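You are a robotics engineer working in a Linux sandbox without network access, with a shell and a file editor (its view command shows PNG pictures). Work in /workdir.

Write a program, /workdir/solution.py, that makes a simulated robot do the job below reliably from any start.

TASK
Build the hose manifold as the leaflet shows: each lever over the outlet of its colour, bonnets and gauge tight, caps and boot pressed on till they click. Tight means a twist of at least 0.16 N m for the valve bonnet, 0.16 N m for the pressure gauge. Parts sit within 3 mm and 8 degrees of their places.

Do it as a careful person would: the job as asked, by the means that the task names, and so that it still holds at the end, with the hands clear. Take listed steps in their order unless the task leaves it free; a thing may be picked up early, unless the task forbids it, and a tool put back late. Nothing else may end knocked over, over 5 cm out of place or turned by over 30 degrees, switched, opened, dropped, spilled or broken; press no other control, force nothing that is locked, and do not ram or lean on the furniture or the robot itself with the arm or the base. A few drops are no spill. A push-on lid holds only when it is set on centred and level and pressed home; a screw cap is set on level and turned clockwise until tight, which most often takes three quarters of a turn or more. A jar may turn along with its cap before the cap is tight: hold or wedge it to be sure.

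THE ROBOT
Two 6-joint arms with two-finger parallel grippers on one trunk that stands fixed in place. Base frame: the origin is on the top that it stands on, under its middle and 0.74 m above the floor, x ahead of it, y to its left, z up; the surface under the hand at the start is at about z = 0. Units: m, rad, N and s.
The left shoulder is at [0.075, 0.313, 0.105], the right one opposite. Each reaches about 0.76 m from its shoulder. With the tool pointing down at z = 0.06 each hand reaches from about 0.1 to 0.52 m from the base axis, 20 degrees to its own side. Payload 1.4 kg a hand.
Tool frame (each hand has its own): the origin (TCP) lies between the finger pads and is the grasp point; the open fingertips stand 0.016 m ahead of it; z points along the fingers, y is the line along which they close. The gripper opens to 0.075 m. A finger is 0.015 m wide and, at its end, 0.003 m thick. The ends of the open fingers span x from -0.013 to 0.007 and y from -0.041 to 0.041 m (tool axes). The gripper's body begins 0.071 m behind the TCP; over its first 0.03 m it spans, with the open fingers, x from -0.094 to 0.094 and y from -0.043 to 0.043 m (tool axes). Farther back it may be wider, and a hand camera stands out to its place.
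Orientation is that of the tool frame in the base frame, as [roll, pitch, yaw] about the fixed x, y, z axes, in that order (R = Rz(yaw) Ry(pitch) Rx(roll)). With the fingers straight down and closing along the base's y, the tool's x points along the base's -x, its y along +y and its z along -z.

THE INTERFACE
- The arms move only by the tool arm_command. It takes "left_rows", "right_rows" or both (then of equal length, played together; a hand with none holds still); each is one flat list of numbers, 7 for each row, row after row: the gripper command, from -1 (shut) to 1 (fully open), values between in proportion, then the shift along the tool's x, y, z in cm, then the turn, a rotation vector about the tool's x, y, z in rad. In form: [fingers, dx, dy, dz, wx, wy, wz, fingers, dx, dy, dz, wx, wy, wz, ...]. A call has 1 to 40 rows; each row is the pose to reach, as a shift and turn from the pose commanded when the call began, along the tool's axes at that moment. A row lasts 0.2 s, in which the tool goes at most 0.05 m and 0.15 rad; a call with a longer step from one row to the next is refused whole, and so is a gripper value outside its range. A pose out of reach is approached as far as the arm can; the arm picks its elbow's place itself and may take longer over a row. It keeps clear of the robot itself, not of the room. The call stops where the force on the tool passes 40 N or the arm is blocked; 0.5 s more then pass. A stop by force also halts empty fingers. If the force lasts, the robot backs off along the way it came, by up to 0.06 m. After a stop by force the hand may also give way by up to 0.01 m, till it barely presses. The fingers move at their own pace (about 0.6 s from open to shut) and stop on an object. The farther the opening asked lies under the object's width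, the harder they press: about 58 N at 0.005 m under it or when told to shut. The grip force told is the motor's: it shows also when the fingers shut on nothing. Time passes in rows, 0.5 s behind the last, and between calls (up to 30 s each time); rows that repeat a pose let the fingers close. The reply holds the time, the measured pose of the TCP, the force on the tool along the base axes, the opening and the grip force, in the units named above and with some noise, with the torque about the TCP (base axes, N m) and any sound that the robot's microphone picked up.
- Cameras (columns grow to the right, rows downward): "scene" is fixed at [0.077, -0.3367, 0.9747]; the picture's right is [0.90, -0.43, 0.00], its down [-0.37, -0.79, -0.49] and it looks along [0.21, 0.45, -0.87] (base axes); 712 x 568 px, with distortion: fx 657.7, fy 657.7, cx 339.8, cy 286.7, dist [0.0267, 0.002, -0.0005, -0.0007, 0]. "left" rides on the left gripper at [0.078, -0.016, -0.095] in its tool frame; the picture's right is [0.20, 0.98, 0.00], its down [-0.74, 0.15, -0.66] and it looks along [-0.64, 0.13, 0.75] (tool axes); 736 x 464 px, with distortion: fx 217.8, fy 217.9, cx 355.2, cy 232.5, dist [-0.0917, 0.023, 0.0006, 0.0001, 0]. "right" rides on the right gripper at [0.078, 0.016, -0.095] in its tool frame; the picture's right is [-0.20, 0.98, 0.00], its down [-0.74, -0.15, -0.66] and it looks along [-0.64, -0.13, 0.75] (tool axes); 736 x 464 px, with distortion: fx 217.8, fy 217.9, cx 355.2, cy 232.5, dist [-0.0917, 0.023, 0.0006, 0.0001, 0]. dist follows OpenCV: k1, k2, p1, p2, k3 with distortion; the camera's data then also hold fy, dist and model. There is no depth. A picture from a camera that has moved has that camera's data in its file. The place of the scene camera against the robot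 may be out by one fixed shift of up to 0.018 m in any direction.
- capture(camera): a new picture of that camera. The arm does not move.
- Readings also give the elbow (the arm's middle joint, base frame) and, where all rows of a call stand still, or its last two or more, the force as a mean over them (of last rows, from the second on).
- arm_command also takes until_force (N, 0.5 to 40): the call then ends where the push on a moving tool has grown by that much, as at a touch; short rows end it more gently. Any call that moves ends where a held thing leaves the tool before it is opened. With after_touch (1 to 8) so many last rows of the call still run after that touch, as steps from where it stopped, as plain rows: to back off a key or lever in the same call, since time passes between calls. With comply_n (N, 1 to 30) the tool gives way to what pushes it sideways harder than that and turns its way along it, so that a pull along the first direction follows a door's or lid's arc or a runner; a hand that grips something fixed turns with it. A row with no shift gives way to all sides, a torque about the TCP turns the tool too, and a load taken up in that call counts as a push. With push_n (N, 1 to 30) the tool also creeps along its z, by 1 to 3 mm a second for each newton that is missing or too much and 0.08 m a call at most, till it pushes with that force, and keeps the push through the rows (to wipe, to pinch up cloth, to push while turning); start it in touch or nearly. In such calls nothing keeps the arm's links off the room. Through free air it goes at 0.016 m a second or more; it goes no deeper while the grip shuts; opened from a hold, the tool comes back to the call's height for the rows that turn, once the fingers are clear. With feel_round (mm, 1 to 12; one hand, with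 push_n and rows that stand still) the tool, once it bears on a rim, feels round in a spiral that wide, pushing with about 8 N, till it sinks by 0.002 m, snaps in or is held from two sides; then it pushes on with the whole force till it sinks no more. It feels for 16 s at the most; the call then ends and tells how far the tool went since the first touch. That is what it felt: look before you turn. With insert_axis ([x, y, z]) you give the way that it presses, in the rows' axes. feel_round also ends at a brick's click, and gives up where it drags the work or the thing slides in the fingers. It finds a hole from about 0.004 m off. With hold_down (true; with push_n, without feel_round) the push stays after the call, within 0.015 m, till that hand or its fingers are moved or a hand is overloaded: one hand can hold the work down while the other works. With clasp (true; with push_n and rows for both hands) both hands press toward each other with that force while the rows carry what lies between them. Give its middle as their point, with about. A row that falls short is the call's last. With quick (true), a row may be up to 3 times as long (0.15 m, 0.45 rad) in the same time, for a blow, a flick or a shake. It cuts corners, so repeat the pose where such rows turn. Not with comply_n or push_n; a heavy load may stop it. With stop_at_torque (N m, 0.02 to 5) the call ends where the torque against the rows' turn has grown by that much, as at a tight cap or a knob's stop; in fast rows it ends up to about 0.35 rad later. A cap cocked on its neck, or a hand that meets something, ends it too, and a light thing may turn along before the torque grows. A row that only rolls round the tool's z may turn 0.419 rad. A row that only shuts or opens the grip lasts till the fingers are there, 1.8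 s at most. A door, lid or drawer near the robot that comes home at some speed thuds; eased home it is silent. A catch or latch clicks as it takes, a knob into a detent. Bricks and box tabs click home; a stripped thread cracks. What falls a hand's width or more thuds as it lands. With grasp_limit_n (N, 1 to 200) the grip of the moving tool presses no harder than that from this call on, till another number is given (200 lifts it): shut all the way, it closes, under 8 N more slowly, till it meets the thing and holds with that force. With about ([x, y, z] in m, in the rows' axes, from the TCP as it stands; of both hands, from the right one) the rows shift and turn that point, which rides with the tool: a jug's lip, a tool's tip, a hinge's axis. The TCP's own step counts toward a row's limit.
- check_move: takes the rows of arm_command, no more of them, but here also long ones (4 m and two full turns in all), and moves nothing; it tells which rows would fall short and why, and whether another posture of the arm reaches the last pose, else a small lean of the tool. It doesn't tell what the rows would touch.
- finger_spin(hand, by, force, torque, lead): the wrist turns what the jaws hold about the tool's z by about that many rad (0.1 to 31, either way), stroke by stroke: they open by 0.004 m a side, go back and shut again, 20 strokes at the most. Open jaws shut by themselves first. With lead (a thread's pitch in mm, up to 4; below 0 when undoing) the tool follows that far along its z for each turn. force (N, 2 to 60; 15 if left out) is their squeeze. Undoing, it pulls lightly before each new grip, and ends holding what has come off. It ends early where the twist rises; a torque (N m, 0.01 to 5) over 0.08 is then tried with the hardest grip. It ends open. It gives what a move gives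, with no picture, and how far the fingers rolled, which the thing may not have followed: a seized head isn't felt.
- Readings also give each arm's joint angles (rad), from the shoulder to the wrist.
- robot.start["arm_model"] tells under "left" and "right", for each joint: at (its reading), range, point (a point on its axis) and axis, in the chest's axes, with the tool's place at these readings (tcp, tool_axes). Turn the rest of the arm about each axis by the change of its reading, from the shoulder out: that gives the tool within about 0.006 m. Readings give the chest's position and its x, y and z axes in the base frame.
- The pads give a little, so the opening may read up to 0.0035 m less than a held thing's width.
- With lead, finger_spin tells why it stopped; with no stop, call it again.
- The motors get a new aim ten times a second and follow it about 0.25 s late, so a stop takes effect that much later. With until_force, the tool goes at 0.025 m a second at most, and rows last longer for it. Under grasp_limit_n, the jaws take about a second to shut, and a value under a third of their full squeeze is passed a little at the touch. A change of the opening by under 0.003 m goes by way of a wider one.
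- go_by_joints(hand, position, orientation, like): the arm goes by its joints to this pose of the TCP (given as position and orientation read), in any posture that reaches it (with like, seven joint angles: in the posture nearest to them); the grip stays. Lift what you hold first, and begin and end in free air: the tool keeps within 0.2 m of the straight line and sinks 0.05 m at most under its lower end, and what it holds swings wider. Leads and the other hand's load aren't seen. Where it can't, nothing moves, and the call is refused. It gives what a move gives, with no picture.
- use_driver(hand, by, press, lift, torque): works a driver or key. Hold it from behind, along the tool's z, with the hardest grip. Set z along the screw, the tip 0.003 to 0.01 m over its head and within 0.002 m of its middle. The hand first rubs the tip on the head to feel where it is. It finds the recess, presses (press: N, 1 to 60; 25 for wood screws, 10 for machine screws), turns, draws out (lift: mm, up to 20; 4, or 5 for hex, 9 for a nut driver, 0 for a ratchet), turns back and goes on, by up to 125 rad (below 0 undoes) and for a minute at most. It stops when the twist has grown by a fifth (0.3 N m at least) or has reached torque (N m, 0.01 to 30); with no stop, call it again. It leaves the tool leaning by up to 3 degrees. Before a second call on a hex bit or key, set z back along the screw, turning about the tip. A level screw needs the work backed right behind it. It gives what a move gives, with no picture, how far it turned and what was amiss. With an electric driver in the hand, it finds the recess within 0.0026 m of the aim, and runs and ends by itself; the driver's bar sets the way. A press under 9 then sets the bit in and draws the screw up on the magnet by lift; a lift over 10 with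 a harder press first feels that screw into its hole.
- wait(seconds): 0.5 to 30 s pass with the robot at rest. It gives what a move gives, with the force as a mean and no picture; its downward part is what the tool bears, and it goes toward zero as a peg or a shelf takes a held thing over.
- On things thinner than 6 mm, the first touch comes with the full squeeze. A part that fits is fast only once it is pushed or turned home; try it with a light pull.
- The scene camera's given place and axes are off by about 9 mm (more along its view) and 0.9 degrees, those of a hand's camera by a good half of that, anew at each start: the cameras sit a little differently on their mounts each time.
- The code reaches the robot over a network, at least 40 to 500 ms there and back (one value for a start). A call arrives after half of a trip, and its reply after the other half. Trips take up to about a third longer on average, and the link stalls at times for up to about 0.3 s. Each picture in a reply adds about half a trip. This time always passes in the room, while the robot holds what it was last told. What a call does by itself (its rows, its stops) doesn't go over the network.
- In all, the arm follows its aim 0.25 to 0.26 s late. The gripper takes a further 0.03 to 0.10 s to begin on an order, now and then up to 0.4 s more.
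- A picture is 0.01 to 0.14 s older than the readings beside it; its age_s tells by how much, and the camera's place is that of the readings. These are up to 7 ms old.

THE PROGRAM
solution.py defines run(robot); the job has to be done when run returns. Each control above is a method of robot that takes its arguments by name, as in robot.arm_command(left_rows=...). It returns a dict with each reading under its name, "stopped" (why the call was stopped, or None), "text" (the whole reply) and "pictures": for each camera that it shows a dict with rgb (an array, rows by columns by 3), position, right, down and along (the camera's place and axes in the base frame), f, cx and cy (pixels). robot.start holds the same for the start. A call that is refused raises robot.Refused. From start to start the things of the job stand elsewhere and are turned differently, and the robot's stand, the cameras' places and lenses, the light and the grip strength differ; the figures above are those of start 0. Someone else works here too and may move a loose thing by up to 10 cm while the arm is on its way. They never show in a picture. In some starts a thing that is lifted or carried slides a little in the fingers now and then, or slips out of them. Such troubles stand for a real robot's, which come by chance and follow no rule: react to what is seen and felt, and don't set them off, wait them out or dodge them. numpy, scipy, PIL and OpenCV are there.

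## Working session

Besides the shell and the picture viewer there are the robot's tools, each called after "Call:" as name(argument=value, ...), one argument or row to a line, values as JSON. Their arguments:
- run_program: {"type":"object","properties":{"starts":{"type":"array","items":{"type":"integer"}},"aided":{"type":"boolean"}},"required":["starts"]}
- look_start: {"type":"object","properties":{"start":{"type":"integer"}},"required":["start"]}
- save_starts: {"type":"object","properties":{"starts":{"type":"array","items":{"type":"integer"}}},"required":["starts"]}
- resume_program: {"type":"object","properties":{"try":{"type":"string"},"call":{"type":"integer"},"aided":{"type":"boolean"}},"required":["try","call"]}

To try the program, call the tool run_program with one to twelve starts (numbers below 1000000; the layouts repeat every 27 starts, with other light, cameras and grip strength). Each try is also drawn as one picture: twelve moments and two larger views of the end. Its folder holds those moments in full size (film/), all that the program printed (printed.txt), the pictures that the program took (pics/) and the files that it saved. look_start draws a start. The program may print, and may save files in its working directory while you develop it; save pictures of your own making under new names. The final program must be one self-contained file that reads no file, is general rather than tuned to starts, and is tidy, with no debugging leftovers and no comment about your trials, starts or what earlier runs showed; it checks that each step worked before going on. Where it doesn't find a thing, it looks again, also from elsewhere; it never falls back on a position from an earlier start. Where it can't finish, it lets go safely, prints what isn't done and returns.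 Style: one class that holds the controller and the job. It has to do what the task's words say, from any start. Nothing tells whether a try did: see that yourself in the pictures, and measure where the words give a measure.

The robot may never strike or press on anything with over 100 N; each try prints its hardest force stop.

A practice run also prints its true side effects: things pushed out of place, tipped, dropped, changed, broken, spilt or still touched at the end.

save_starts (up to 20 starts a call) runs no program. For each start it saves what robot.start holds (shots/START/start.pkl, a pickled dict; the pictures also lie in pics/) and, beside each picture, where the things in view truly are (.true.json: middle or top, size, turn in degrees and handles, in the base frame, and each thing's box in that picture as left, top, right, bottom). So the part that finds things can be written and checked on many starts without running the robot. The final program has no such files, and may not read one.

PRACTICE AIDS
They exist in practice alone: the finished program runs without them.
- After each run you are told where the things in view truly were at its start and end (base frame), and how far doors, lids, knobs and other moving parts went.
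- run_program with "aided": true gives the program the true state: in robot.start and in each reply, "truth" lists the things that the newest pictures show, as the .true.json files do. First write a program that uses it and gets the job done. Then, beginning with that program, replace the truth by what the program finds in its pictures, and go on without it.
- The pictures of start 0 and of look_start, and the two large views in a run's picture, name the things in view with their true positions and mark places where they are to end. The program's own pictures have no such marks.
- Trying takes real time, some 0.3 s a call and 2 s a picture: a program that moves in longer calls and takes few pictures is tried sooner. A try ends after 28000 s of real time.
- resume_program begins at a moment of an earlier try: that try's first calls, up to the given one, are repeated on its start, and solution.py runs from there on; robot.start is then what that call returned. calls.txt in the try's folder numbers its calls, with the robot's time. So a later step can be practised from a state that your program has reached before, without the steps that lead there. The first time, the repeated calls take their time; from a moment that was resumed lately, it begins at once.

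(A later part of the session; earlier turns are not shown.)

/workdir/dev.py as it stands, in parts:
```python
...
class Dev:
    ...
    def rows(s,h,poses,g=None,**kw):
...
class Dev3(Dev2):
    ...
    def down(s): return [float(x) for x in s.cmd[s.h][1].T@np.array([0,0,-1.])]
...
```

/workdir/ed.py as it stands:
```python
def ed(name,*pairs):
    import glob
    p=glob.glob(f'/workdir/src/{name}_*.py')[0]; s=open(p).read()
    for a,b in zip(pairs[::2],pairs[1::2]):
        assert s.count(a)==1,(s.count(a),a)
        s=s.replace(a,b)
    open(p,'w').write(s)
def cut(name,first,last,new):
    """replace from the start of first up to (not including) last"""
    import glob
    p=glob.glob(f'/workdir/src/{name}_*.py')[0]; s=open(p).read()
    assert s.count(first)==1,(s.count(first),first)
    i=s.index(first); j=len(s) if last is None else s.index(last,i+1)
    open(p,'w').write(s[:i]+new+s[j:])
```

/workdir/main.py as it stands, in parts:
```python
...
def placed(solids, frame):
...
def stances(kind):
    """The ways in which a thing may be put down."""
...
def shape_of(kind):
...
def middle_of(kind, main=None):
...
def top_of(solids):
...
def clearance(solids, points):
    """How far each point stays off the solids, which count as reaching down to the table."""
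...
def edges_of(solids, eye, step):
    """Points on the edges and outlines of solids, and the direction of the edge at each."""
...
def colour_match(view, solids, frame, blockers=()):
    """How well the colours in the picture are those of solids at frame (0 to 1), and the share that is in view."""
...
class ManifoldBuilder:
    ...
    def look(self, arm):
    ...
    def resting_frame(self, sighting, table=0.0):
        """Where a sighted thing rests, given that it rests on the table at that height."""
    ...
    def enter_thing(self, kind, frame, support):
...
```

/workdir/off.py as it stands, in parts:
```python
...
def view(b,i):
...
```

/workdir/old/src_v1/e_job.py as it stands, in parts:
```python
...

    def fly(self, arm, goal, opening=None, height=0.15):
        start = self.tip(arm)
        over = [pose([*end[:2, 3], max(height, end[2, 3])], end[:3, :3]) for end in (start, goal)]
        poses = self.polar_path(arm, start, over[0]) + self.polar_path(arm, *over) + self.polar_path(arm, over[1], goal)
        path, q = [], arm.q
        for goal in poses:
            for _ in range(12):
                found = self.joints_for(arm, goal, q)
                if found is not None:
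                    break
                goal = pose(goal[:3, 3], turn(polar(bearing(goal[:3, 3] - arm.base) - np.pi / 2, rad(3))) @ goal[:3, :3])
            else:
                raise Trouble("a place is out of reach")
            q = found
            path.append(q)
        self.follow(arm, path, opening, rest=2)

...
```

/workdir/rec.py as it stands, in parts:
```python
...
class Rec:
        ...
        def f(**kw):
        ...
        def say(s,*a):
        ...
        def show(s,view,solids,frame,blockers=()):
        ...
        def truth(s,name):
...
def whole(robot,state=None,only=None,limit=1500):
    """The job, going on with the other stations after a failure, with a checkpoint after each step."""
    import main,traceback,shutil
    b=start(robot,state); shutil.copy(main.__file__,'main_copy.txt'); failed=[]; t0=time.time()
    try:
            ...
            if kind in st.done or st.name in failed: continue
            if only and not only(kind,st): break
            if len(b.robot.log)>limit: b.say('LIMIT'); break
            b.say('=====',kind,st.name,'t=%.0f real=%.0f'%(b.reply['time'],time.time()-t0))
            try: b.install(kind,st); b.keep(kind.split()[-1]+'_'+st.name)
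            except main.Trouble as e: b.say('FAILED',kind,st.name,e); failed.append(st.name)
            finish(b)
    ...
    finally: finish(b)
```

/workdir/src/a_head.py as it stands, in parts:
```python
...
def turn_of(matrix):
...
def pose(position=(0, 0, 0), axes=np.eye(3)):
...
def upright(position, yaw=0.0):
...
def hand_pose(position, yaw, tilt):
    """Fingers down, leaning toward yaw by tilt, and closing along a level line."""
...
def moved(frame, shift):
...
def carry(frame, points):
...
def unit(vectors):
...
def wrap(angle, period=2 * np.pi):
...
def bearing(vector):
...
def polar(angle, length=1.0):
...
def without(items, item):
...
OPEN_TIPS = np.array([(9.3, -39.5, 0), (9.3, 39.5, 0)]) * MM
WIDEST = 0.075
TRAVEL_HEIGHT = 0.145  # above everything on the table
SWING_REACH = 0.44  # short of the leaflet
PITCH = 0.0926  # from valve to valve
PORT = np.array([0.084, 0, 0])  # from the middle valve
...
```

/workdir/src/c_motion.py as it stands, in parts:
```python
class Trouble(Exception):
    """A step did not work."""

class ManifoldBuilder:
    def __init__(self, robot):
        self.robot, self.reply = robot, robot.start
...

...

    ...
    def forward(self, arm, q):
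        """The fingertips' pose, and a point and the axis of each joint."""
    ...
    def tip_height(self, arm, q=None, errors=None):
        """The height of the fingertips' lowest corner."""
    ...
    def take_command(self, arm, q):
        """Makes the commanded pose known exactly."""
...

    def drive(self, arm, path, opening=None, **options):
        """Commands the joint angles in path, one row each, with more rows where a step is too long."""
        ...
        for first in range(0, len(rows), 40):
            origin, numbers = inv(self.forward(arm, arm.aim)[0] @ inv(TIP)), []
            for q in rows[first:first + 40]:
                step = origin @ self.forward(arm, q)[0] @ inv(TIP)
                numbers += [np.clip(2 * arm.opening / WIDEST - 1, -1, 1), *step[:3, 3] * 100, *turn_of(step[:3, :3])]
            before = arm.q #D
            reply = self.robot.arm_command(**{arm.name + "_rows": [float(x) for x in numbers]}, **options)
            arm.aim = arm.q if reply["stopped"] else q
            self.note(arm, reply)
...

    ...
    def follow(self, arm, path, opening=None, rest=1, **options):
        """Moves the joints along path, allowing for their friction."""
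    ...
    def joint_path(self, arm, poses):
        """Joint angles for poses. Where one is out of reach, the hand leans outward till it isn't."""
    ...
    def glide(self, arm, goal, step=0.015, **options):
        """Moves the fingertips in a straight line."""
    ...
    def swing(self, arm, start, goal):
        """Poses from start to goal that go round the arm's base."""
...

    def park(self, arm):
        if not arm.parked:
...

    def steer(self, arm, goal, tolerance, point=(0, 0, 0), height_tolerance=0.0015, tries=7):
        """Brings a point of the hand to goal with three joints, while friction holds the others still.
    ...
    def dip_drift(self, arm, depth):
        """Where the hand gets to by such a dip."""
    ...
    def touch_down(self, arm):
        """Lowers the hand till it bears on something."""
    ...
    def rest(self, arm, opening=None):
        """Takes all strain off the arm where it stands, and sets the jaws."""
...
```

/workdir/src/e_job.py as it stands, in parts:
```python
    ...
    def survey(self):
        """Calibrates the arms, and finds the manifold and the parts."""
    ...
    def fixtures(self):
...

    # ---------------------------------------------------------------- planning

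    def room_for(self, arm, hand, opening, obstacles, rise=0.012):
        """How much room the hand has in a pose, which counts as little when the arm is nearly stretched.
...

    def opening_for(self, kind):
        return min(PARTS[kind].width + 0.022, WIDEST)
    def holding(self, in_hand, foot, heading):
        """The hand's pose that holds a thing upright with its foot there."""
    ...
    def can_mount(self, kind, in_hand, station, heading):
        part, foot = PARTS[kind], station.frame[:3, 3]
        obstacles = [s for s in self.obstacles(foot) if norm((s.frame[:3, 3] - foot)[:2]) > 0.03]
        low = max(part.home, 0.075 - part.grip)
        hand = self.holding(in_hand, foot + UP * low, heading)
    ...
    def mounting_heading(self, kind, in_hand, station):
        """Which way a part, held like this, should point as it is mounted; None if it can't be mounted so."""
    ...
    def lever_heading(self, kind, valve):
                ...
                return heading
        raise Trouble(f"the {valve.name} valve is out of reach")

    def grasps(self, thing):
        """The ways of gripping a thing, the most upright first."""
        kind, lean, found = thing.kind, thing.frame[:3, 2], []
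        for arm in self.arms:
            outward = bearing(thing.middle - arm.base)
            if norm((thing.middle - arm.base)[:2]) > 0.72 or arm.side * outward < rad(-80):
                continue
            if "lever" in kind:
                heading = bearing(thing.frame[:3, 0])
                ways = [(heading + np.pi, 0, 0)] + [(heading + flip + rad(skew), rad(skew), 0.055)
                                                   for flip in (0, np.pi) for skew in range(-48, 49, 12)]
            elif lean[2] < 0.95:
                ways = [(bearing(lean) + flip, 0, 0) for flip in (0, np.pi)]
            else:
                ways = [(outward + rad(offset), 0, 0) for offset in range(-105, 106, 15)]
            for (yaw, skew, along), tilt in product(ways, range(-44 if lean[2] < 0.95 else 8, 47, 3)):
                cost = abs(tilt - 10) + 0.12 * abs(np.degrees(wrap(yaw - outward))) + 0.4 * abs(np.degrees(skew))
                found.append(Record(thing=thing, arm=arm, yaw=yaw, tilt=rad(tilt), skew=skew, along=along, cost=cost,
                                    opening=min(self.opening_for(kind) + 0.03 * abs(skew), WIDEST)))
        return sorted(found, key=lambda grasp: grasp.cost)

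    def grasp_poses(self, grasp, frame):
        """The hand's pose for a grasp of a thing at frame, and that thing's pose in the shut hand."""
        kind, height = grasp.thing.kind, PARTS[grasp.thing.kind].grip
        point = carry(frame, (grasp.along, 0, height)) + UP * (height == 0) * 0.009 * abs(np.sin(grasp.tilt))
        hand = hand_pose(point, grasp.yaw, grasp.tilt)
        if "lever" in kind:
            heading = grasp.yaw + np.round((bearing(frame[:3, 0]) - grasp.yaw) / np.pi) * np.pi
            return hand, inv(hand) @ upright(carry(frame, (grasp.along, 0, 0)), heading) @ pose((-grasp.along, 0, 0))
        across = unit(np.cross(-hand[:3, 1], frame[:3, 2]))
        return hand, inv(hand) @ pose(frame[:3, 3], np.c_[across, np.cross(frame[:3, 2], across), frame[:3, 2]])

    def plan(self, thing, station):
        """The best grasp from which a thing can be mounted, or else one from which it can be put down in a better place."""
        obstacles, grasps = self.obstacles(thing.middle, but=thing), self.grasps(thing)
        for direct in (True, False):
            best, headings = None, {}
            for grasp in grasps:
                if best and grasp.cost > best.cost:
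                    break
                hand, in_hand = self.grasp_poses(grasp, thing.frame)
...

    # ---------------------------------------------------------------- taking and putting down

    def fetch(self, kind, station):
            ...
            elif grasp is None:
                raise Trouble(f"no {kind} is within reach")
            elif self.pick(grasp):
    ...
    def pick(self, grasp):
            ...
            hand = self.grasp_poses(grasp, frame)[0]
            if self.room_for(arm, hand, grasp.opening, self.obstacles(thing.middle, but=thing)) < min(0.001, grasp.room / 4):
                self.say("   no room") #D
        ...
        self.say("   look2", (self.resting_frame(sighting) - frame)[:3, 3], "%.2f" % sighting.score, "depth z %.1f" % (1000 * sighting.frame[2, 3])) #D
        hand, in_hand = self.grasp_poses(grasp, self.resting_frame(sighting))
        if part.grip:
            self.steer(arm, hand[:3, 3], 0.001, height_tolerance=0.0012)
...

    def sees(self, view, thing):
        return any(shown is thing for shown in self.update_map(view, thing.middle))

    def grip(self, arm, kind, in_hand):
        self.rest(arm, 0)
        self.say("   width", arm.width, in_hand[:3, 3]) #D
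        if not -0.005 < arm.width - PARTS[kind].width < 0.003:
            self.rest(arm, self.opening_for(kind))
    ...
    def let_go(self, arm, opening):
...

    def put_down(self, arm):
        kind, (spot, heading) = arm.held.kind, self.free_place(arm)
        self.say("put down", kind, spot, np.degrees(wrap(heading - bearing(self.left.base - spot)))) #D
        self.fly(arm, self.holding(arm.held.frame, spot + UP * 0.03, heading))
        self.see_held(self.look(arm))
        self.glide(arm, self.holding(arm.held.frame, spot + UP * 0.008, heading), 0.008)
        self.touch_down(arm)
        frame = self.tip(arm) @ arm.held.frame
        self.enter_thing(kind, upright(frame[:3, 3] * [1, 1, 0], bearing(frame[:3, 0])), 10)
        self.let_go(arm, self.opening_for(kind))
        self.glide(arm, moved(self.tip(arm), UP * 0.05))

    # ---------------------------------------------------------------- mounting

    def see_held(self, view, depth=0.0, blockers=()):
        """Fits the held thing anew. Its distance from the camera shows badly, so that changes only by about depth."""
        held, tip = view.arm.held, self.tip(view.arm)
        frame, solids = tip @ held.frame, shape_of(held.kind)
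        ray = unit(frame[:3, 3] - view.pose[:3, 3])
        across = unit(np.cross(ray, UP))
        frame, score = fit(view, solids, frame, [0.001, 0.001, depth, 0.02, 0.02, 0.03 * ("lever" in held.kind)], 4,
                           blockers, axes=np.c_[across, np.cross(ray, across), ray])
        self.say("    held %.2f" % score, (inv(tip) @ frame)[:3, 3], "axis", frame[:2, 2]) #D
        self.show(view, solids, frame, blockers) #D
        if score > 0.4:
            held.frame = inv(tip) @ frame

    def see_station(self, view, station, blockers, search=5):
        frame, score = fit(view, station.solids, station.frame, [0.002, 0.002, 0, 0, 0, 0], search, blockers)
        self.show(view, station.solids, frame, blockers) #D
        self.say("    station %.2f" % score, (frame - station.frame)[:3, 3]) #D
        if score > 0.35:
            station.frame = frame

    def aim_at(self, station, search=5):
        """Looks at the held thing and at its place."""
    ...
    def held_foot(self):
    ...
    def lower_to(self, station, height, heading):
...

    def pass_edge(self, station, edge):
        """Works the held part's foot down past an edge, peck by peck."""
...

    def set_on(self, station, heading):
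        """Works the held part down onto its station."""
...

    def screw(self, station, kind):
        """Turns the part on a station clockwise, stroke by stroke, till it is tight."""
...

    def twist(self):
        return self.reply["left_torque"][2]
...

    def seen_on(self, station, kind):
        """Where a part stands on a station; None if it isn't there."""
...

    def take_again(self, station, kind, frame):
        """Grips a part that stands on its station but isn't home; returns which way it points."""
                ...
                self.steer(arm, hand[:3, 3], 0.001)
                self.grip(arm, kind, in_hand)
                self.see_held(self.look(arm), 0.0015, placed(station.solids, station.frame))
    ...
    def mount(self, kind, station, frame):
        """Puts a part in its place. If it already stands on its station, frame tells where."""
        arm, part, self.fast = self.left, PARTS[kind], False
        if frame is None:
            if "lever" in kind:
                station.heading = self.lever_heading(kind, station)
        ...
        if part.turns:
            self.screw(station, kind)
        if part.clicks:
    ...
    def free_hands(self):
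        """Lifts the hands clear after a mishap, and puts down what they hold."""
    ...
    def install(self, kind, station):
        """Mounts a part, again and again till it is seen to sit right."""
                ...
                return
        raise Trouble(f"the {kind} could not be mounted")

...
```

```bash
cd /workdir; python - <<'E'
from ed import *
ed('c','''class ManifoldBuilder:
''','''class DeadEnd(Exception):
    """A step can't be done."""


class ManifoldBuilder:
''','''            origin, numbers = inv(self.forward(arm, arm.aim)[0] @ inv(TIP)), []
            for q in rows[first:first + 40]:
                step = origin @ self.forward(arm, q)[0] @ inv(TIP)
                numbers += [np.clip(2 * arm.opening / WIDEST - 1, -1, 1), *step[:3, 3] * 100, *turn_of(step[:3, :3])]
            before = arm.q #D
            reply = self.robot.arm_command(**{arm.name + "_rows": [float(x) for x in numbers]}, **options)
''','''            q = rows[first:first + 40][-1]
            before = arm.q #D
            reply = self.robot.arm_command(**self.rows_for(arm, rows[first:first + 40]), **options)
''','''    def drive(self, arm''','''    def rows_for(self, arm, path):
        origin, numbers = inv(self.forward(arm, arm.aim)[0] @ inv(TIP)), []
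        for q in path:
            step = origin @ self.forward(arm, q)[0] @ inv(TIP)
            numbers += [np.clip(2 * arm.opening / WIDEST - 1, -1, 1), *step[:3, 3] * 100, *turn_of(step[:3, :3])]
        return {arm.name + "_rows": [float(x) for x in numbers]}

    def drive(self, arm''')
cut('c','    def fly(self','    def park(','''    def route(self, arm, goal):
        """Joint angles that go up, round the arm's base over everything, and down to goal."""
        stops = []
        for end in (self.tip(arm), goal):
            hanging = max(end[2, 3] - carry(end, PALM_POINTS)[:, 2].min(), PARTS[arm.held.kind].grip if arm.held else 0)
            over = moved(end, UP * max(TRAVEL_HEIGHT + hanging - end[2, 3], 0))
            outward = end[:3, 3] * [1, 1, 0] - arm.base
            stops.append([end, over, moved(over, unit(outward) * min(SWING_REACH - norm(outward), 0))])
        nearby = norm((stops[0][0] - goal)[:2, 3]) < 0.06
        stops = stops[0][:3 - nearby] + stops[1][:3 - nearby][::-1]
        return self.joint_path(arm, [p for leg in zip(stops, stops[1:]) for p in self.swing(arm, *leg)])

    def fly(self, arm, goal, opening=None):
        if arm.parked:
            self.park(without(self.arms, arm)[0])
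        arm.parked = False
        if not arm.in_step:
            self.take_command(arm, arm.q)
        if not self.follow(arm, self.route(arm, goal), opening, rest=2):
            raise Trouble("the arm was stopped on its way")

''')
ed('e','''    def opening_for(self, kind):''','''    def near_base(self, arm, hand):
        fingertips, camera = (norm((frame[:3, 3] - arm.base)[:2]) for frame in (hand, hand @ arm.mount))
        return fingertips < 0.19 or camera < 0.11

    def clears_itself(self, arm, hand):
        """Whether the robot finds that the arm gets to a pose without meeting its own base."""
        try:
            path = self.route(arm, hand)
            answer = self.robot.check_move(**self.rows_for(arm, path[::-(len(path) // 30 + 1)][::-1]))["text"]
        except (Trouble, self.robot.Refused):
            return False
        self.say("      check", answer[:150]) #D
        return "robot's body" not in answer

    def opening_for(self, kind):''',
'''        obstacles = [s for s in self.obstacles(foot) if norm((s.frame[:3, 3] - foot)[:2]) > 0.03]
        low = max''','''        obstacles = self.obstacles_round(station)
        low = max''','''    # ---------------------------------------------------------------- planning
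''','''    def obstacles_round(self, station):
        foot = station.frame[:3, 3]
        return [s for s in self.obstacles(self.left, foot) if norm((s.frame[:3, 3] - foot)[:2]) > 0.03]

    # ---------------------------------------------------------------- planning
''','raise Trouble(f"the {valve.name} valve is out of reach")','raise DeadEnd(f"the {valve.name} valve is out of reach")')
cut('e','    def grasps(self','    # ---------------------------------------------------------------- taking','''    def grasps(self, thing):
        """The ways of gripping a thing, the handiest first."""
        kind, lean, found = thing.kind, thing.frame[:3, 2], []
        for arm in self.arms:
            outward, reach = bearing(thing.middle - arm.base), norm((thing.middle - arm.base)[:2])
            if reach > 0.78 or arm.side * outward < rad(-95):
                continue
            handiest, weight = (outward + arm.side * rad(30), 0.5) if reach < 0.17 else (outward, 0.12)
            if "lever" in kind:
                heading = bearing(thing.frame[:3, 0])
                ways = [(heading + np.pi, 0, 0)] + [(heading + flip + rad(skew), rad(skew), 0.055)
                                                   for flip in (0, np.pi) for skew in range(-48, 49, 12)]
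            elif lean[2] < 0.95:
                ways = [(bearing(lean) + flip, 0, 0) for flip in (0, np.pi)]
            else:
                ways = [(outward + rad(offset), 0, 0) for offset in range(-105, 106, 15)]
            lowest = -44 if lean[2] < 0.95 else -20 if reach < 0.17 else 7
            for (yaw, skew, along), tilt in product(ways, range(lowest, 70 if reach > 0.5 else 47, 3)):
                grasp = Record(thing=thing, arm=arm, yaw=yaw, tilt=rad(tilt), skew=skew, along=along,
                               opening=min(self.opening_for(kind) + 0.03 * abs(skew), WIDEST))
                in_hand = tilt + np.degrees(np.arcsin(np.clip(lean @ polar(yaw), -1, 1)))
                grasp.direct = arm is self.left and not along and 0 <= in_hand <= 31
                grasp.cost = (abs((in_hand if grasp.direct else tilt) - PARTS[kind].tilt) + 0.4 * abs(np.degrees(skew))
                              + weight * abs(np.degrees(wrap(yaw - handiest))) + RELAY_COST * (not grasp.direct))
                found.append(grasp)
        return sorted(found, key=lambda grasp: grasp.cost)

    def grasp_poses(self, grasp, frame):
        """The hand's pose for a grasp of a thing at frame, and that thing's pose in the shut hand."""
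        kind, height = grasp.thing.kind, PARTS[grasp.thing.kind].grip
        above = (height == 0) * 0.009 * abs(np.sin(grasp.tilt)) - 0.005 * norm(frame[:2, 2])
        hand = hand_pose(carry(frame, (grasp.along, 0, height)) + UP * above, grasp.yaw, grasp.tilt)
        if "lever" in kind:
            heading = grasp.yaw + np.round((bearing(frame[:3, 0]) - grasp.yaw) / np.pi) * np.pi
            return hand, inv(hand) @ upright(carry(frame, (grasp.along, 0, 0)), heading) @ pose((-grasp.along, 0, 0))
        across = unit(np.cross(-hand[:3, 1], frame[:3, 2]))
        return hand, inv(hand) @ pose(frame[:3, 3], np.c_[across, np.cross(frame[:3, 2], across), frame[:3, 2]])

    def plan(self, thing, station):
        """The best grasp from which a thing can be mounted, or put down in a better place."""
        obstacles = {arm.name: self.obstacles(arm, thing.middle, but=thing) for arm in self.arms}
        best, headings, questions = None, {}, [0, 0]
        for grasp in self.grasps(thing):
            if best and grasp.cost > best.cost:
                break
            arm, (hand, in_hand) = grasp.arm, self.grasp_poses(grasp, thing.frame)
            room = self.room_for(arm, hand, grasp.opening, obstacles[arm.name])
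            if room < 0.001:
                continue
            if grasp.direct and grasp.tilt not in headings:
                headings[grasp.tilt] = self.mounting_heading(thing.kind, in_hand, station)
            heading = headings[grasp.tilt] if grasp.direct else None
            if heading is None and all(carry(stance @ inv(in_hand), PALM_POINTS)[:, 2].min() < 0 for stance in stances(thing.kind)):
                continue
            cost = grasp.cost + 2000 * max(0.012 - room, 0) + 8000 * max(0.004 - room, 0)
            cost += 2 * RELAY_COST * (grasp.direct and heading is None)
            if best and cost >= best.cost:
                continue
            if self.near_base(arm, hand):
                questions[grasp.direct] += 1
                if questions[grasp.direct] > 20 or not self.clears_itself(arm, hand):
                    continue
            best = Record(**{**vars(grasp), "cost": cost, "room": room, "heading": heading})
        return best

    def free_place(self, arm):
        """The pose in which to put the held thing down, so that the left hand can take it well."""
        kind, in_hand = arm.held.kind, arm.held.frame
        spots = np.array([(x, y, 0.0) for x in np.arange(0.1, 0.5, 0.02) for y in np.arange(-0.14, 0.7, 0.02)])
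        free = clearance(self.obstacles(arm, spots.mean(0), reach=1), spots)
        reach, own = (norm(spots - a.base, axis=1) for a in (self.left, arm))
        costs = 600 * np.maximum(0.075 - free, 0) + 60 * abs(reach - 0.33) + 150 * np.maximum(own - 0.38, 0)
        costs += 1000 * np.maximum(0.23 - np.minimum(reach, own), 0)
        facing = (self.left if "lever" in kind else arm).base
        places = [(costs[i] + 0.1 * abs(offset) + 30 * (stance[2, 2] < 0.95),
                   upright(spots[i], bearing(facing - spots[i]) + rad(offset)) @ stance)
                  for i in np.argsort(costs)[:60] for offset in range(-180, 180, 15) for stance in stances(kind)
                  if carry(stance @ inv(in_hand), PALM_POINTS)[:, 2].min() > 0]
        for _, frame in sorted(places, key=lambda place: place[0]):
            spot, hand = frame[:3, 3], frame @ inv(in_hand)
            if frame[:3, 2] @ unit(spot - self.left.base) < -0.05:
                continue
            obstacles, points = self.obstacles(arm, spot), edges_of(placed(SHAPES[kind], frame), spot + UP, 0.01)[0]
            if (clearance(obstacles, points).min() > 0.012 and self.room_for(arm, hand, self.opening_for(kind), obstacles) > 0.004
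                    and (not self.near_base(arm, hand) or self.clears_itself(arm, hand))):
                return frame
        raise Trouble(f"there is no room to put the {kind} down")

''')
ed('a','PITCH = 0.0926','RELAY_COST = 30  # of putting a part down and taking it anew, against degrees of an awkward grasp\nPITCH = 0.0926')
ed('e','raise Trouble(f"no {kind} is within reach")','raise DeadEnd(f"no {kind} is within reach")',
'self.obstacles(thing.middle, but=thing)) < min','self.obstacles(arm, thing.middle, but=thing)) < min')
cut('e','        hand, in_hand = self.grasp_poses(grasp, self.resting_frame(sighting))\n','    def sees(','''        table = 0.8 * np.clip(carry(sighting.frame, middle_of(thing.kind))[2] - thing.middle[2], -0.006, 0.006)
        hand, in_hand = self.grasp_poses(grasp, self.resting_frame(sighting, table))
        if part.grip:
            self.steer(arm, hand[:3, 3], 0.001, height_tolerance=0.0012)
        for _ in range(0 if part.grip else 2):
            self.steer(arm, hand[:3, 3] - self.dip_drift(arm, 0.007), 0.001, height_tolerance=0.002)
            self.touch_down(arm)
            arm.touches.append(Record(q=arm.q, slope=None))
            hand, in_hand = self.grasp_poses(grasp, self.resting_frame(sighting, self.tip_height(arm)))
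            self.say("   TOUCH %s %.1f" % (arm.name, 1000 * self.tip_height(arm)), "r %.2f" % norm((hand[:3, 3] - arm.base)[:2]), (hand - self.tip(arm))[:3, 3]) #D
            if norm((hand - self.tip(arm))[:2, 3]) < 0.003:
                break
        in_hand = inv(self.tip(arm)) @ hand @ in_hand
        in_hand[1, 3] -= carry(in_hand, (grasp.along, 0, part.grip))[1]
        self.grip(arm, thing.kind, in_hand, HANDLE_WIDTH if grasp.along else part.width)
        self.things = [other for other in self.things if norm(other.middle - thing.middle) > 0.02]
        self.glide(arm, moved(self.tip(arm), UP * 0.03), rest=2)
        self.see_held(self.look(arm), depth=0.0015 if part.grip else 0.0004)
        return True

''')
ed('a','WIDEST = 0.075\n','WIDEST = 0.075\nHANDLE_WIDTH = 0.0193  # of a lever\n')
ed('e','def grip(self, arm, kind, in_hand):','def grip(self, arm, kind, in_hand, width):',
'if not -0.005 < arm.width - PARTS[kind].width < 0.003:','if not -0.001 < arm.width - width < 0.002:','self.grip(arm, kind, in_hand)','self.grip(arm, kind, in_hand, part.width)')
cut('e','    def put_down(self','    def see_station','''    def put_down(self, arm):
        kind, frame = arm.held.kind, self.free_place(arm)
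        self.say("put down", kind, frame[:3, 3], "%.0f" % np.degrees(wrap(bearing(frame[:3, 0]) - bearing(self.left.base - frame[:3, 3]))), frame[:3, 2]) #D
        self.fly(arm, moved(frame, UP * 0.03) @ inv(arm.held.frame))
        self.see_held(self.look(arm))
        self.glide(arm, moved(frame, UP * 0.008) @ inv(arm.held.frame), 0.008)
        self.touch_down(arm)
        self.enter_thing(kind, moved(frame, (self.tip(arm) @ arm.held.frame - frame)[:3, 3] * [1, 1, 0]), 10)
        self.let_go(arm, self.opening_for(kind))
        self.glide(arm, moved(self.tip(arm), UP * 0.05))

    # ---------------------------------------------------------------- mounting

    def see_held(self, view, depth=0.0, blockers=()):
        """Fits the held thing anew. Its distance from the camera shows badly, so unless it has slid in the
        fingers, that changes only by about depth."""
        held, tip = view.arm.held, self.tip(view.arm)
        frame, solids, heading = tip @ held.frame, shape_of(held.kind), 0.03 * ("lever" in held.kind)
        ray = unit(frame[:3, 3] - view.pose[:3, 3])
        across = unit(np.cross(ray, UP))
        options = dict(blockers=blockers, axes=np.c_[across, np.cross(ray, across), ray])
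        near, score = fit(view, solids, frame, [0.001, 0.001, depth, 0.02, 0.02, heading], 4, **options)
        if score < 0.6:
            slid, better = fit(view, solids, frame, [0.001, 0.005, 0.004, 0.1, 0.1, heading], 16, **options)
            if better > score + 0.15:
                near, score = slid, better
                self.say("    SLID") #D
        self.say("    held %.2f" % score, (inv(tip) @ near)[:3, 3], "axis", near[:2, 2]) #D
        self.show(view, solids, near, blockers) #D
        if score > 0.4:
            held.frame = inv(tip) @ near

''')
cut('e','    def pass_edge(self','    def set_on(','''    def lifts_off(self, height):
        """Lifts the held part's foot to about this height; False if something holds it down."""
        arm = self.left
        self.dip(arm, self.held_foot()[2] - height)
        if self.held_foot()[2] > height - 0.0035:
            return True
        rise = -self.dip(arm, self.held_foot()[2] - height - 0.007)
        self.say("    pull %.1f" % (1000 * rise), self.reply["left_wrist_force"]) #D
        self.rest(arm)
        return rise > 0.003

    def slide_held(self, rise):
        """Moves the estimate of the held part along the camera's line of sight, so that it comes higher by rise."""
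        arm, tip = self.left, self.tip(self.left)
        ray = self.held_foot() - (tip @ arm.mount)[:3, 3]
        arm.held.frame = inv(tip) @ moved(tip @ arm.held.frame, ray / ray[2] * rise)

    def pass_edge(self, station, edge):
        """Works the held part's foot down past an edge, peck by peck, till it is through or its thread has caught.

        Where the part first stops on the edge, that tells how far from the camera it truly is."""
        arm, part = self.left, PARTS[self.left.held.kind]
        ahead, threaded = polar(bearing(-self.tip(arm)[:3, 0])), part.turns and edge == part.edges[-1]
        stop = None
        for attempt, (along, across) in enumerate(SEARCH + [(None, None)]):
            if self.held_foot()[2] < edge + 0.003 and not self.lifts_off(edge + 0.006) and threaded:
                return
            if along is None:
                raise Trouble(f"the {arm.held.kind} would not go on")
            if attempt and edge == part.edges[0] and (attempt == 1 or stop > edge):
                self.slide_held(np.clip(edge - 0.0006 - stop, -0.003, 0.003))
            if attempt in (0, 1, 5):
                self.aim_at(station)
            goal = station.frame[:3, 3] + UP * edge + (along * ahead + across * np.cross(UP, ahead)) * MM
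            self.steer(arm, goal - self.dip_drift(arm, 0.004), 0.0004, arm.held.frame[:3, 3])
            self.dip(arm, self.held_foot()[2] - edge + 0.01, rows=4)
            stop = self.held_foot()[2]
            self.say("   peck %s %.0f" % (arm.held.kind, edge * 1000), attempt, (along, across), self.held_foot() - station.frame[:3, 3] - UP * edge, "lag", (arm.aim - arm.q)[1:2]) #D
            if self.fast or not threaded and stop < edge - min(0.005, 0.6 * (edge - part.home)):
                return

    def bring(self, station, heading):
        """Brings the held part over its station."""
        arm, top = self.left, top_of(station.solids)
        self.fly(arm, self.holding(arm.held.frame, station.frame[:3, 3] + UP * (top + 0.014), heading))
        self.aim_at(station, search=8)
        if (self.tip(arm) @ arm.held.frame)[2, 2] < np.cos(rad(2.5)):
            self.lower_to(station, top + 0.009, heading)
        self.steer(arm, station.frame[:3, 3] + UP * (top + 0.007), 0.001, arm.held.frame[:3, 3], 0.002)

''')
cut('e','    def screw(self','    def twist(','''    def screw(self, station, kind, free_turns):
        """Turns the part on a station clockwise, stroke by stroke, till it is tight; briskly for its free turns."""
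        arm, part, opening = self.left, PARTS[kind], self.opening_for(kind) - 0.006
        obstacles, height = self.obstacles_round(station), self.held_foot()[2]
        sink = (height - part.home) / (2 * np.pi * part.turns)
        outward, turned = bearing(station.frame[:3, 3] - arm.base), 0.0
        self.let_go(arm, opening)

        def hand(angle, tilt):
            above = max(height - sink * turned, part.home) + part.grip
            return hand_pose(station.frame[:3, 3] + UP * above, outward + angle, tilt)

        def angle_now():
            return wrap(bearing(-self.tip(arm)[:3, 0]) - outward)

        def strokes(first, last, step):
            return self.joint_path(arm, [hand(a, tilt) for a in np.linspace(first, last, int(abs(last - first) / step) + 2)[1:]])

        def stroke_end(side, tilt):
            blocked = (a for a in rad(np.arange(20, 61, 5)) if self.room_for(arm, hand(side * a, tilt), opening, obstacles, 0.004) < 0.006)
            return side * (next(blocked, rad(65)) - rad(5))

        tilt = max(rad([12, 17, 22, 27, 32]), key=lambda t: stroke_end(1, t) - stroke_end(-1, t) - t)
        most, least = stroke_end(1, tilt), stroke_end(-1, tilt)
        self.say("screw", kind, np.degrees(tilt), np.degrees(most), np.degrees(least)) #D
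        self.glide(arm, hand(angle_now(), tilt), rest=0)
        while turned < 2 * np.pi * (part.turns + 1.5):
            self.follow(arm, strokes(angle_now(), most, 0.125), opening, rest=1)
            self.steer(arm, hand(most, tilt)[:3, 3], 0.002, height_tolerance=0.002, tries=2)
            self.rest(arm, 0)
            if abs(arm.width - part.width) > 0.004:
                raise Trouble(f"the fingers lost the {kind}")
            start = angle_now()
            step = 0.12 if turned + start - least < 2 * np.pi * free_turns else 0.07
            if not self.follow(arm, strokes(start, least, step), rest=0, stop_at_torque=0.25) or self.twist() > 0.3:
                stop = angle_now()
                for extra in rad(np.arange(2, 13, 2)):
                    self.follow(arm, self.joint_path(arm, [hand(stop - extra, tilt)]))
                    self.say("    more %.2f" % self.twist(), "%.1f" % np.degrees(stop - angle_now())) #D
                    if self.twist() > 0.55:
                        self.say("   tight after %.2f turns" % ((turned + start - angle_now()) / 2 / np.pi)) #D
                        self.fast = True
                        return self.rest(arm)
            turned += max(start - angle_now(), 0.2)
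            self.say("   stroke %.2f" % (turned / 2 / np.pi), "%.2f" % self.twist(), self.tip(arm)[:3, 3] - hand(least, tilt)[:3, 3]) #D
            self.rest(arm, opening)
        raise Trouble(f"the {kind} does not tighten")

''')
cut('e','    def seen_on(self','    def take_again','''    def fit_on(self, view, station, kind):
        """How clearly a picture shows a part on a station, and where."""
        solids, home, fixed, found = shape_of(kind), PARTS[kind].home, self.fixtures(), []
        self.see_station(view, station, placed(solids, upright(station.frame[:3, 3] + UP * home, station.heading)))
        own = placed(station.solids, station.frame)
        for height in np.arange(home, top_of(station.solids) + 0.003, 0.009):
            frame, edges = fit(view, solids, upright(station.frame[:3, 3] + UP * height, station.heading),
                               [0.0004, 0.0004, 0.004, 0, 0, 0.1 * ("lever" in kind)], 6, own)
            found.append((edges * colour_match(view, solids, frame, own + fixed[:1])[0], frame))
        score, frame = max(found, key=lambda f: f[0])
        self.show(view, solids, frame, own) #D
        self.say("  CHECK", kind, "%.2f" % score, frame[:3, 3] - station.frame[:3, 3] - UP * home, "heading %.1f" % np.degrees(wrap(bearing(frame[:3, 0]) - station.heading)), "fast" * self.fast, " ".join("%.2f" % f[0] for f in found)) #D
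        return score, frame

    def seen_on(self, station, kind):
        """Where a part stands on a station; None if it isn't there, seen from two sides."""
        arm, foot = self.left, station.frame[:3, 3]
        for aside in (0, rad(35)):
            if aside or norm(self.tip(arm)[:2, 3] - foot[:2]) > 0.03 or self.tip(arm)[2, 3] < 0.11:
                self.fly(arm, hand_pose(foot + UP * TRAVEL_HEIGHT, bearing(foot - arm.base) + aside, rad(10)), WIDEST)
            score, frame = self.fit_on(self.look(arm), station, kind)
            self.truth(kind.split()[-1]) #D
            if score > 0.25:
                return frame
        return None

''')
ed('e','''        arm, part, self.fast = self.left, PARTS[kind], False
        if frame is None:
''','''        arm, part = self.left, PARTS[kind]
        if frame is None:
            self.fast = False
''','self.screw(station, kind)','self.screw(station, kind, part.turns - 0.4 if frame is None else 0)',
'raise Trouble(f"the {kind} could not be mounted")','raise DeadEnd(f"the {kind} could not be mounted")')
open('src/e_job.py','a').write('''
    def build(self):
        """Does the job, or as much of it as can be done in order, and leaves the hands clear."""
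        steps = None
        try:
            self.survey()
            steps = self.steps()
            while steps:
                self.install(*steps[0])
                steps.pop(0)
            print("The manifold is built.")
        except (Trouble, DeadEnd, self.robot.Refused) as trouble:
            left = "all of the job" if steps is None else ", ".join(f"{kind} ({station.name})" for kind, station in steps)
            print(f"Stopped, as {trouble}. Not done: {left}.")
            self.free_hands()
        for arm in self.arms:
            try:
                self.park(arm)
            except (Trouble, self.robot.Refused) as trouble:
                print(f"{arm.name} hand: {trouble}")


def run(robot):
    ManifoldBuilder(robot).build()
''')
s=open('rec.py').read()
s=s.replace("except main.Trouble as e:","except (main.Trouble,main.DeadEnd) as e:").replace("            if only and not only(kind,st): break\n","            if only and not only(kind,st): continue\n")
open('rec.py','w').write(s)
E
cat v/o1.txt v/o2.txt
```

```text
0 leaflet [0.612  0.2032] 0.22 57s err [4.5 8.5 9.9] plu 4.5 4.3 2.8 | rin 2.9 2.6 1.4 | bon 8.0 5.4 5.1 | gau 3.6 | boo 6.0 | col 8.1 4.8 3.2 | gre 1.8 | yel 3.4 | blu 6.4 | cap 6.8 5.5 3.5 | sta 6.0
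1 leaflet [0.6012 0.2278] 0.18 54s err [ 8.3 10.  11.9] plu 4.8 3.4 2.3 | rin 3.2 2.2 1.9 | bon 7.7 3.7 3.5 | gau 1.5 | boo 9.4 | col 9.0 7.0 3.9 | gre 5.2 | yel 3.0 | blu 2.6 | cap 8.5 5.9 4.5 | sta 6.0
2 leaflet [0.6214 0.262 ] 0.20 48s err [ 9.1 10.  10.9] plu 4.2 1.5 0.7 | rin 2.5 2.0 1.0 | bon 6.2 4.1 2.3 | gau 0.9 | boo 4.1 | col 7.3 5.4 4.2 | gre 5.8 | yel 3.5 | blu 3.6 | cap 10.0 3.7 3.7 | sta 5.6
3 leaflet [0.616  0.2745] 0.23 57s err [6.  7.5 8. ] plu 4.9 4.0 2.3 | rin 2.5 2.4 2.0 | bon 5.9 5.6 3.8 | gau 2.3 | boo 2.5 | col 5.8 4.4 4.1 | gre 2.0 | yel 3.5 | blu 5.7 | cap 12.5 5.4 4.3 | sta 7.3
4 leaflet [0.5853 0.2199] 0.23 50s err [  7.4  11.8 289.7] plu 3.5 0.6 | rin 3.3 2.5 2.2 | bon 5.1 2.6 0.6 | gau 2.6 | boo 2.4 | col 4.6 4.4 3.3 | gre 2.5 | yel 2.8 | blu 2.0 | cap 7.4 6.3 4.7 | sta 3.8
5 leaflet [0.6279 0.2085] 0.23 50s err [13.  14.6 14.8] plu 4.7 2.2 1.8 | rin 2.1 1.7 1.6 | bon 5.2 3.9 3.6 | gau 3.5L90 | boo 4.2 | col 7.2 5.9 2.2 | gre 2.1 | yel 4.0 | blu 4.0 | cap 9.2 7.2 6.2 | sta 7.1
6 leaflet [0.6123 0.262 ] 0.18 43s err [ 6.9 10.3 11.2] plu 2.6 2.5 2.4 | rin 3.1 2.4 1.3 | bon 4.5 4.1 3.3 | gau 0.9 | boo 6.7 | col 7.8 6.8 3.7 | gre 0.9 | yel 4.3 | blu 6.1 | cap 10.8 7.0 3.1 | sta 6.0
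7 leaflet [0.6197 0.2511] 0.22 43s err [  8.9  11.9 257.5] plu 2.4 1.8 1.5 | rin 2.6 1.0 | bon 2.9 2.6 2.1 | gau 1.3L47 | boo 2.5 | col 3.4 3.4 3.2 | gre 3.7 | yel 2.9 | blu 3.7 | cap 8.3 5.7 3.6 | sta 1.6
8 leaflet [0.6104 0.2616] 0.23 51s err [5.5 5.9 6.4] plu 4.1 3.2 3.2 | rin 2.4 1.9 1.9 | bon 7.8 5.4 2.9 | gau 3.6 | boo 9.2 | col 9.4 5.8 4.8 | gre 1.7 | yel 4.5 | blu 6.7 | cap 9.0 6.9 4.8 | sta 6.7
9 leaflet [0.5612 0.1575] 0.23 69s err [4.9 7.  7.3] plu 4.6 4.4 3.1 | rin 3.5 2.7 2.4 | bon 5.3 4.6 2.8 | gau 1.3 | boo 2.8 | col 5.2 4.6 2.9 | gre 4.6 | yel 4.7 | blu 6.3 | cap 6.3 6.2 3.5 | sta 6.6
10 leaflet [0.6147 0.2046] 0.18 48s err [3.1 3.9 4.1] plu 3.6 2.1 1.6 | rin 2.6 2.3 1.7 | bon 4.5 4.2 3.0 | gau 2.3 | boo 2.7 | col 3.3 3.1 3.0 | gre 2.6 | yel 1.8 | blu  | cap 6.1 5.4 3.8 | sta 4.4
11 leaflet [0.5581 0.2265] 0.19 52s err [12.3 13.1 13.6] plu 3.3 1.9 1.8 | rin 2.4 2.2 1.6 | bon 3.8 2.6 1.8 | gau 2.4 | boo 3.2 | col 5.0 4.3 2.1 | gre 3.0 | yel 3.3 | blu 1.6 | cap 5.0 4.6 3.1 | sta 3.9
12 leaflet [0.5622 0.26  ] 0.23 79s err [3.  6.1 6.4] plu 4.3 3.3 2.2 | rin 3.2 1.7 1.7 | bon 4.6 4.5 2.7 | gau 3.9 | boo 1.6 | col 8.9 8.3 4.0 | gre 0.7 | yel 7.6 | blu 5.9 | cap 10.6 6.1 4.7 | sta 6.6
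13 leaflet [0.6187 0.2179] 0.21 62s err [ 7.4 10.7 12.8] plu 3.5 3.0 1.2 | rin 3.7 2.7 1.5 | bon 4.5 4.3 1.7 | gau 2.7 | boo 0.8 | col 5.9 5.6 3.1 | gre 2.2 | yel 5.0 | blu 6.8 | cap 9.3 8.0 5.3 | sta 6.6
14 leaflet [0.6179 0.1994] 0.22 51s err [ 7.  11.7 11.8] plu 4.7 3.0 1.2 | rin 1.4 1.3 1.1 | bon 6.1 2.8 2.6 | gau 6.1 | boo 3.7 | col 5.4 4.8 3.3 | gre 6.3 | yel 3.5 | blu 6.4 | cap 9.0 8.2 4.6 | sta 7.5
15 leaflet [0.6028 0.3724] 0.22 44s err [5.  5.6 6.5] plu 3.2 2.7 1.9 | rin 2.0 1.7 1.1 | bon 5.0 4.6 2.5 | gau 5.3 | boo 4.1 | col 5.0 4.7 3.1 | gre 3.3 | yel 0.7 | blu 3.2 | cap 8.3 4.4 2.3 | sta 3.4
16 leaflet [0.6185 0.2079] 0.24 53s err [5.  7.4 7.9] plu 4.7 4.6 3.3 | rin 2.6 2.0 1.7 | bon 6.9 5.1 1.5 | gau 6.4 | boo 4.8 | col 7.0 4.0 2.2 | gre 7.0 | yel 4.8 | blu 2.2 | cap 6.7 5.6 4.7 | sta 7.0
17 leaflet [0.5635 0.221 ] 0.23 54s err [ 8.2  9.5 10. ] plu 4.6 4.5 4.5 | rin 2.9 2.5 2.1 | bon 5.4 5.2 4.4 | gau 3.0 | boo 2.6 | col 5.7 4.6 4.3 | gre 2.4 | yel 2.9 | blu 7.8 | cap 9.8 8.5 6.9 | sta 6.1
18 leaflet [0.6107 0.1008] 0.24 61s err [5.4 7.1 7.3] plu 4.6 3.1 1.5 | rin 4.0 2.8 2.2 | bon 5.3 5.2 4.8 | gau 2.5 | boo 6.9 | col 3.5 2.8 2.6 | gre 2.3 | yel 2.5 | blu 4.5 | cap 8.0 5.1 1.7 | sta 7.4
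19 leaflet [0.6164 0.1624] 0.20 38s err [ 8.9  9.9 10.6] plu 3.7 3.5 1.8 | rin 3.9 2.0 1.6 | bon 4.4 3.3 2.4 | gau 2.9 | boo 2.5 | col 4.4 4.2 2.3 | gre 2.0 | yel 1.1 | blu 2.2 | cap 8.3 5.3 2.7 | sta 3.9
20 leaflet [0.5477 0.2202] 0.22 51s err [ 7.6 10.8 11.2] plu 5.4 2.1 1.8 | rin 2.5 2.0 0.6 | bon 4.7 4.3 1.9 | gau 4.3 | boo 5.6 | col 8.4 6.8 0.9 | gre 6.9 | yel 6.0 | blu 6.0 | cap 6.9 4.3 4.3 | sta 4.1
21 leaflet [0.5597 0.0353] 0.24 52s err [ 5.5  8.6 11.1] plu 5.0 3.9 2.2 | rin 3.3 3.2 2.9 | bon 5.0 5.0 4.3 | gau 2.1 | boo 5.3 | col 4.7 3.9 2.2 | gre 5.6 | yel 0.8 | blu 0.6 | cap 5.3 3.7 2.5 | sta 3.6
22 leaflet [0.6213 0.2123] 0.24 48s err [ 6.8  9.3 10.3] plu 5.0 4.2 2.5 | rin 2.0 1.2 0.6 | bon 2.8 2.6 1.8 | gau 3.4 | boo 6.3 | col 7.5 5.8 3.0 | gre 3.2 | yel 4.5 | blu 6.2 | cap 4.3 3.7 3.5 | sta 6.7
23 leaflet [0.6086 0.3147] 0.23 60s err [7.3 9.5 9.6] plu 2.9 2.7 2.3 | rin 2.8 2.6 2.1 | bon 7.0 5.9 3.7 | gau 0.5 | boo 3.2 | col 7.2 4.7 3.7 | gre 3.9 | yel 2.4 | blu 6.3 | cap 11.2 7.0 4.5 | sta 4.3
24 leaflet [0.6122 0.2131] 0.22 53s err [ 8.2  9.2 62.4] plu 3.2 2.5 | rin 3.5 3.3 1.5 | bon 6.5 5.3 2.7 | gau 3.2 | boo 4.4 | col 8.3 6.4 5.9 | gre 5.5 | yel 3.5 | blu 2.5 | cap 11.4 5.1 3.5 | sta 7.3
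25 leaflet [0.6162 0.2241] 0.23 63s err [2.6 5.6 7. ] plu 4.8 4.6 2.7 | rin 3.3 2.1 1.9 | bon 5.9 5.2 4.3 | gau 3.2 | boo 6.4 | col 6.4 3.7 2.2 | gre 2.5 | yel 4.3 | blu 5.5 | cap 11.2 6.9 4.6 | sta 6.8
26 leaflet [0.5877 0.2658] 0.22 57s err [12.9 14.2 15.8] plu 6.2 3.6 3.2 | rin 3.3 2.8 2.3 | bon 6.0 5.1 4.1 | gau 3.3 | boo 5.6 | col 9.1 5.4 4.5 | gre 2.9 | yel 4.7 | blu 5.1 | cap 10.0 6.2 4.2 | sta 6.5
```

```bash
cd /workdir; ls; wc -l src/*.py; cat mk.sh; sh mk.sh; python -c "import main"
```

```text
__pycache__
c6.pkl
dev.py
ed.py
kin.py
lag.py
lay.py
main.py
mk.sh
mont.py
off.py
old
ortho.py
pics
pk.py
rec.py
runs
seg.sh
sh.py
shots
shp.py
solution.py
src
start0
t1.py
t2.py
t3.py
t4.py
t5.py
t6.py
t7.py
t8.py
t9.py
tm.py
tz.py
v
vis0.py
  120 src/a_head.py
  320 src/b_shapes.py
  286 src/c_motion.py
  232 src/d_see.py
  686 src/e_job.py
 1644 total
cd /workdir; cat src/[a-z]_*.py > main.py
```

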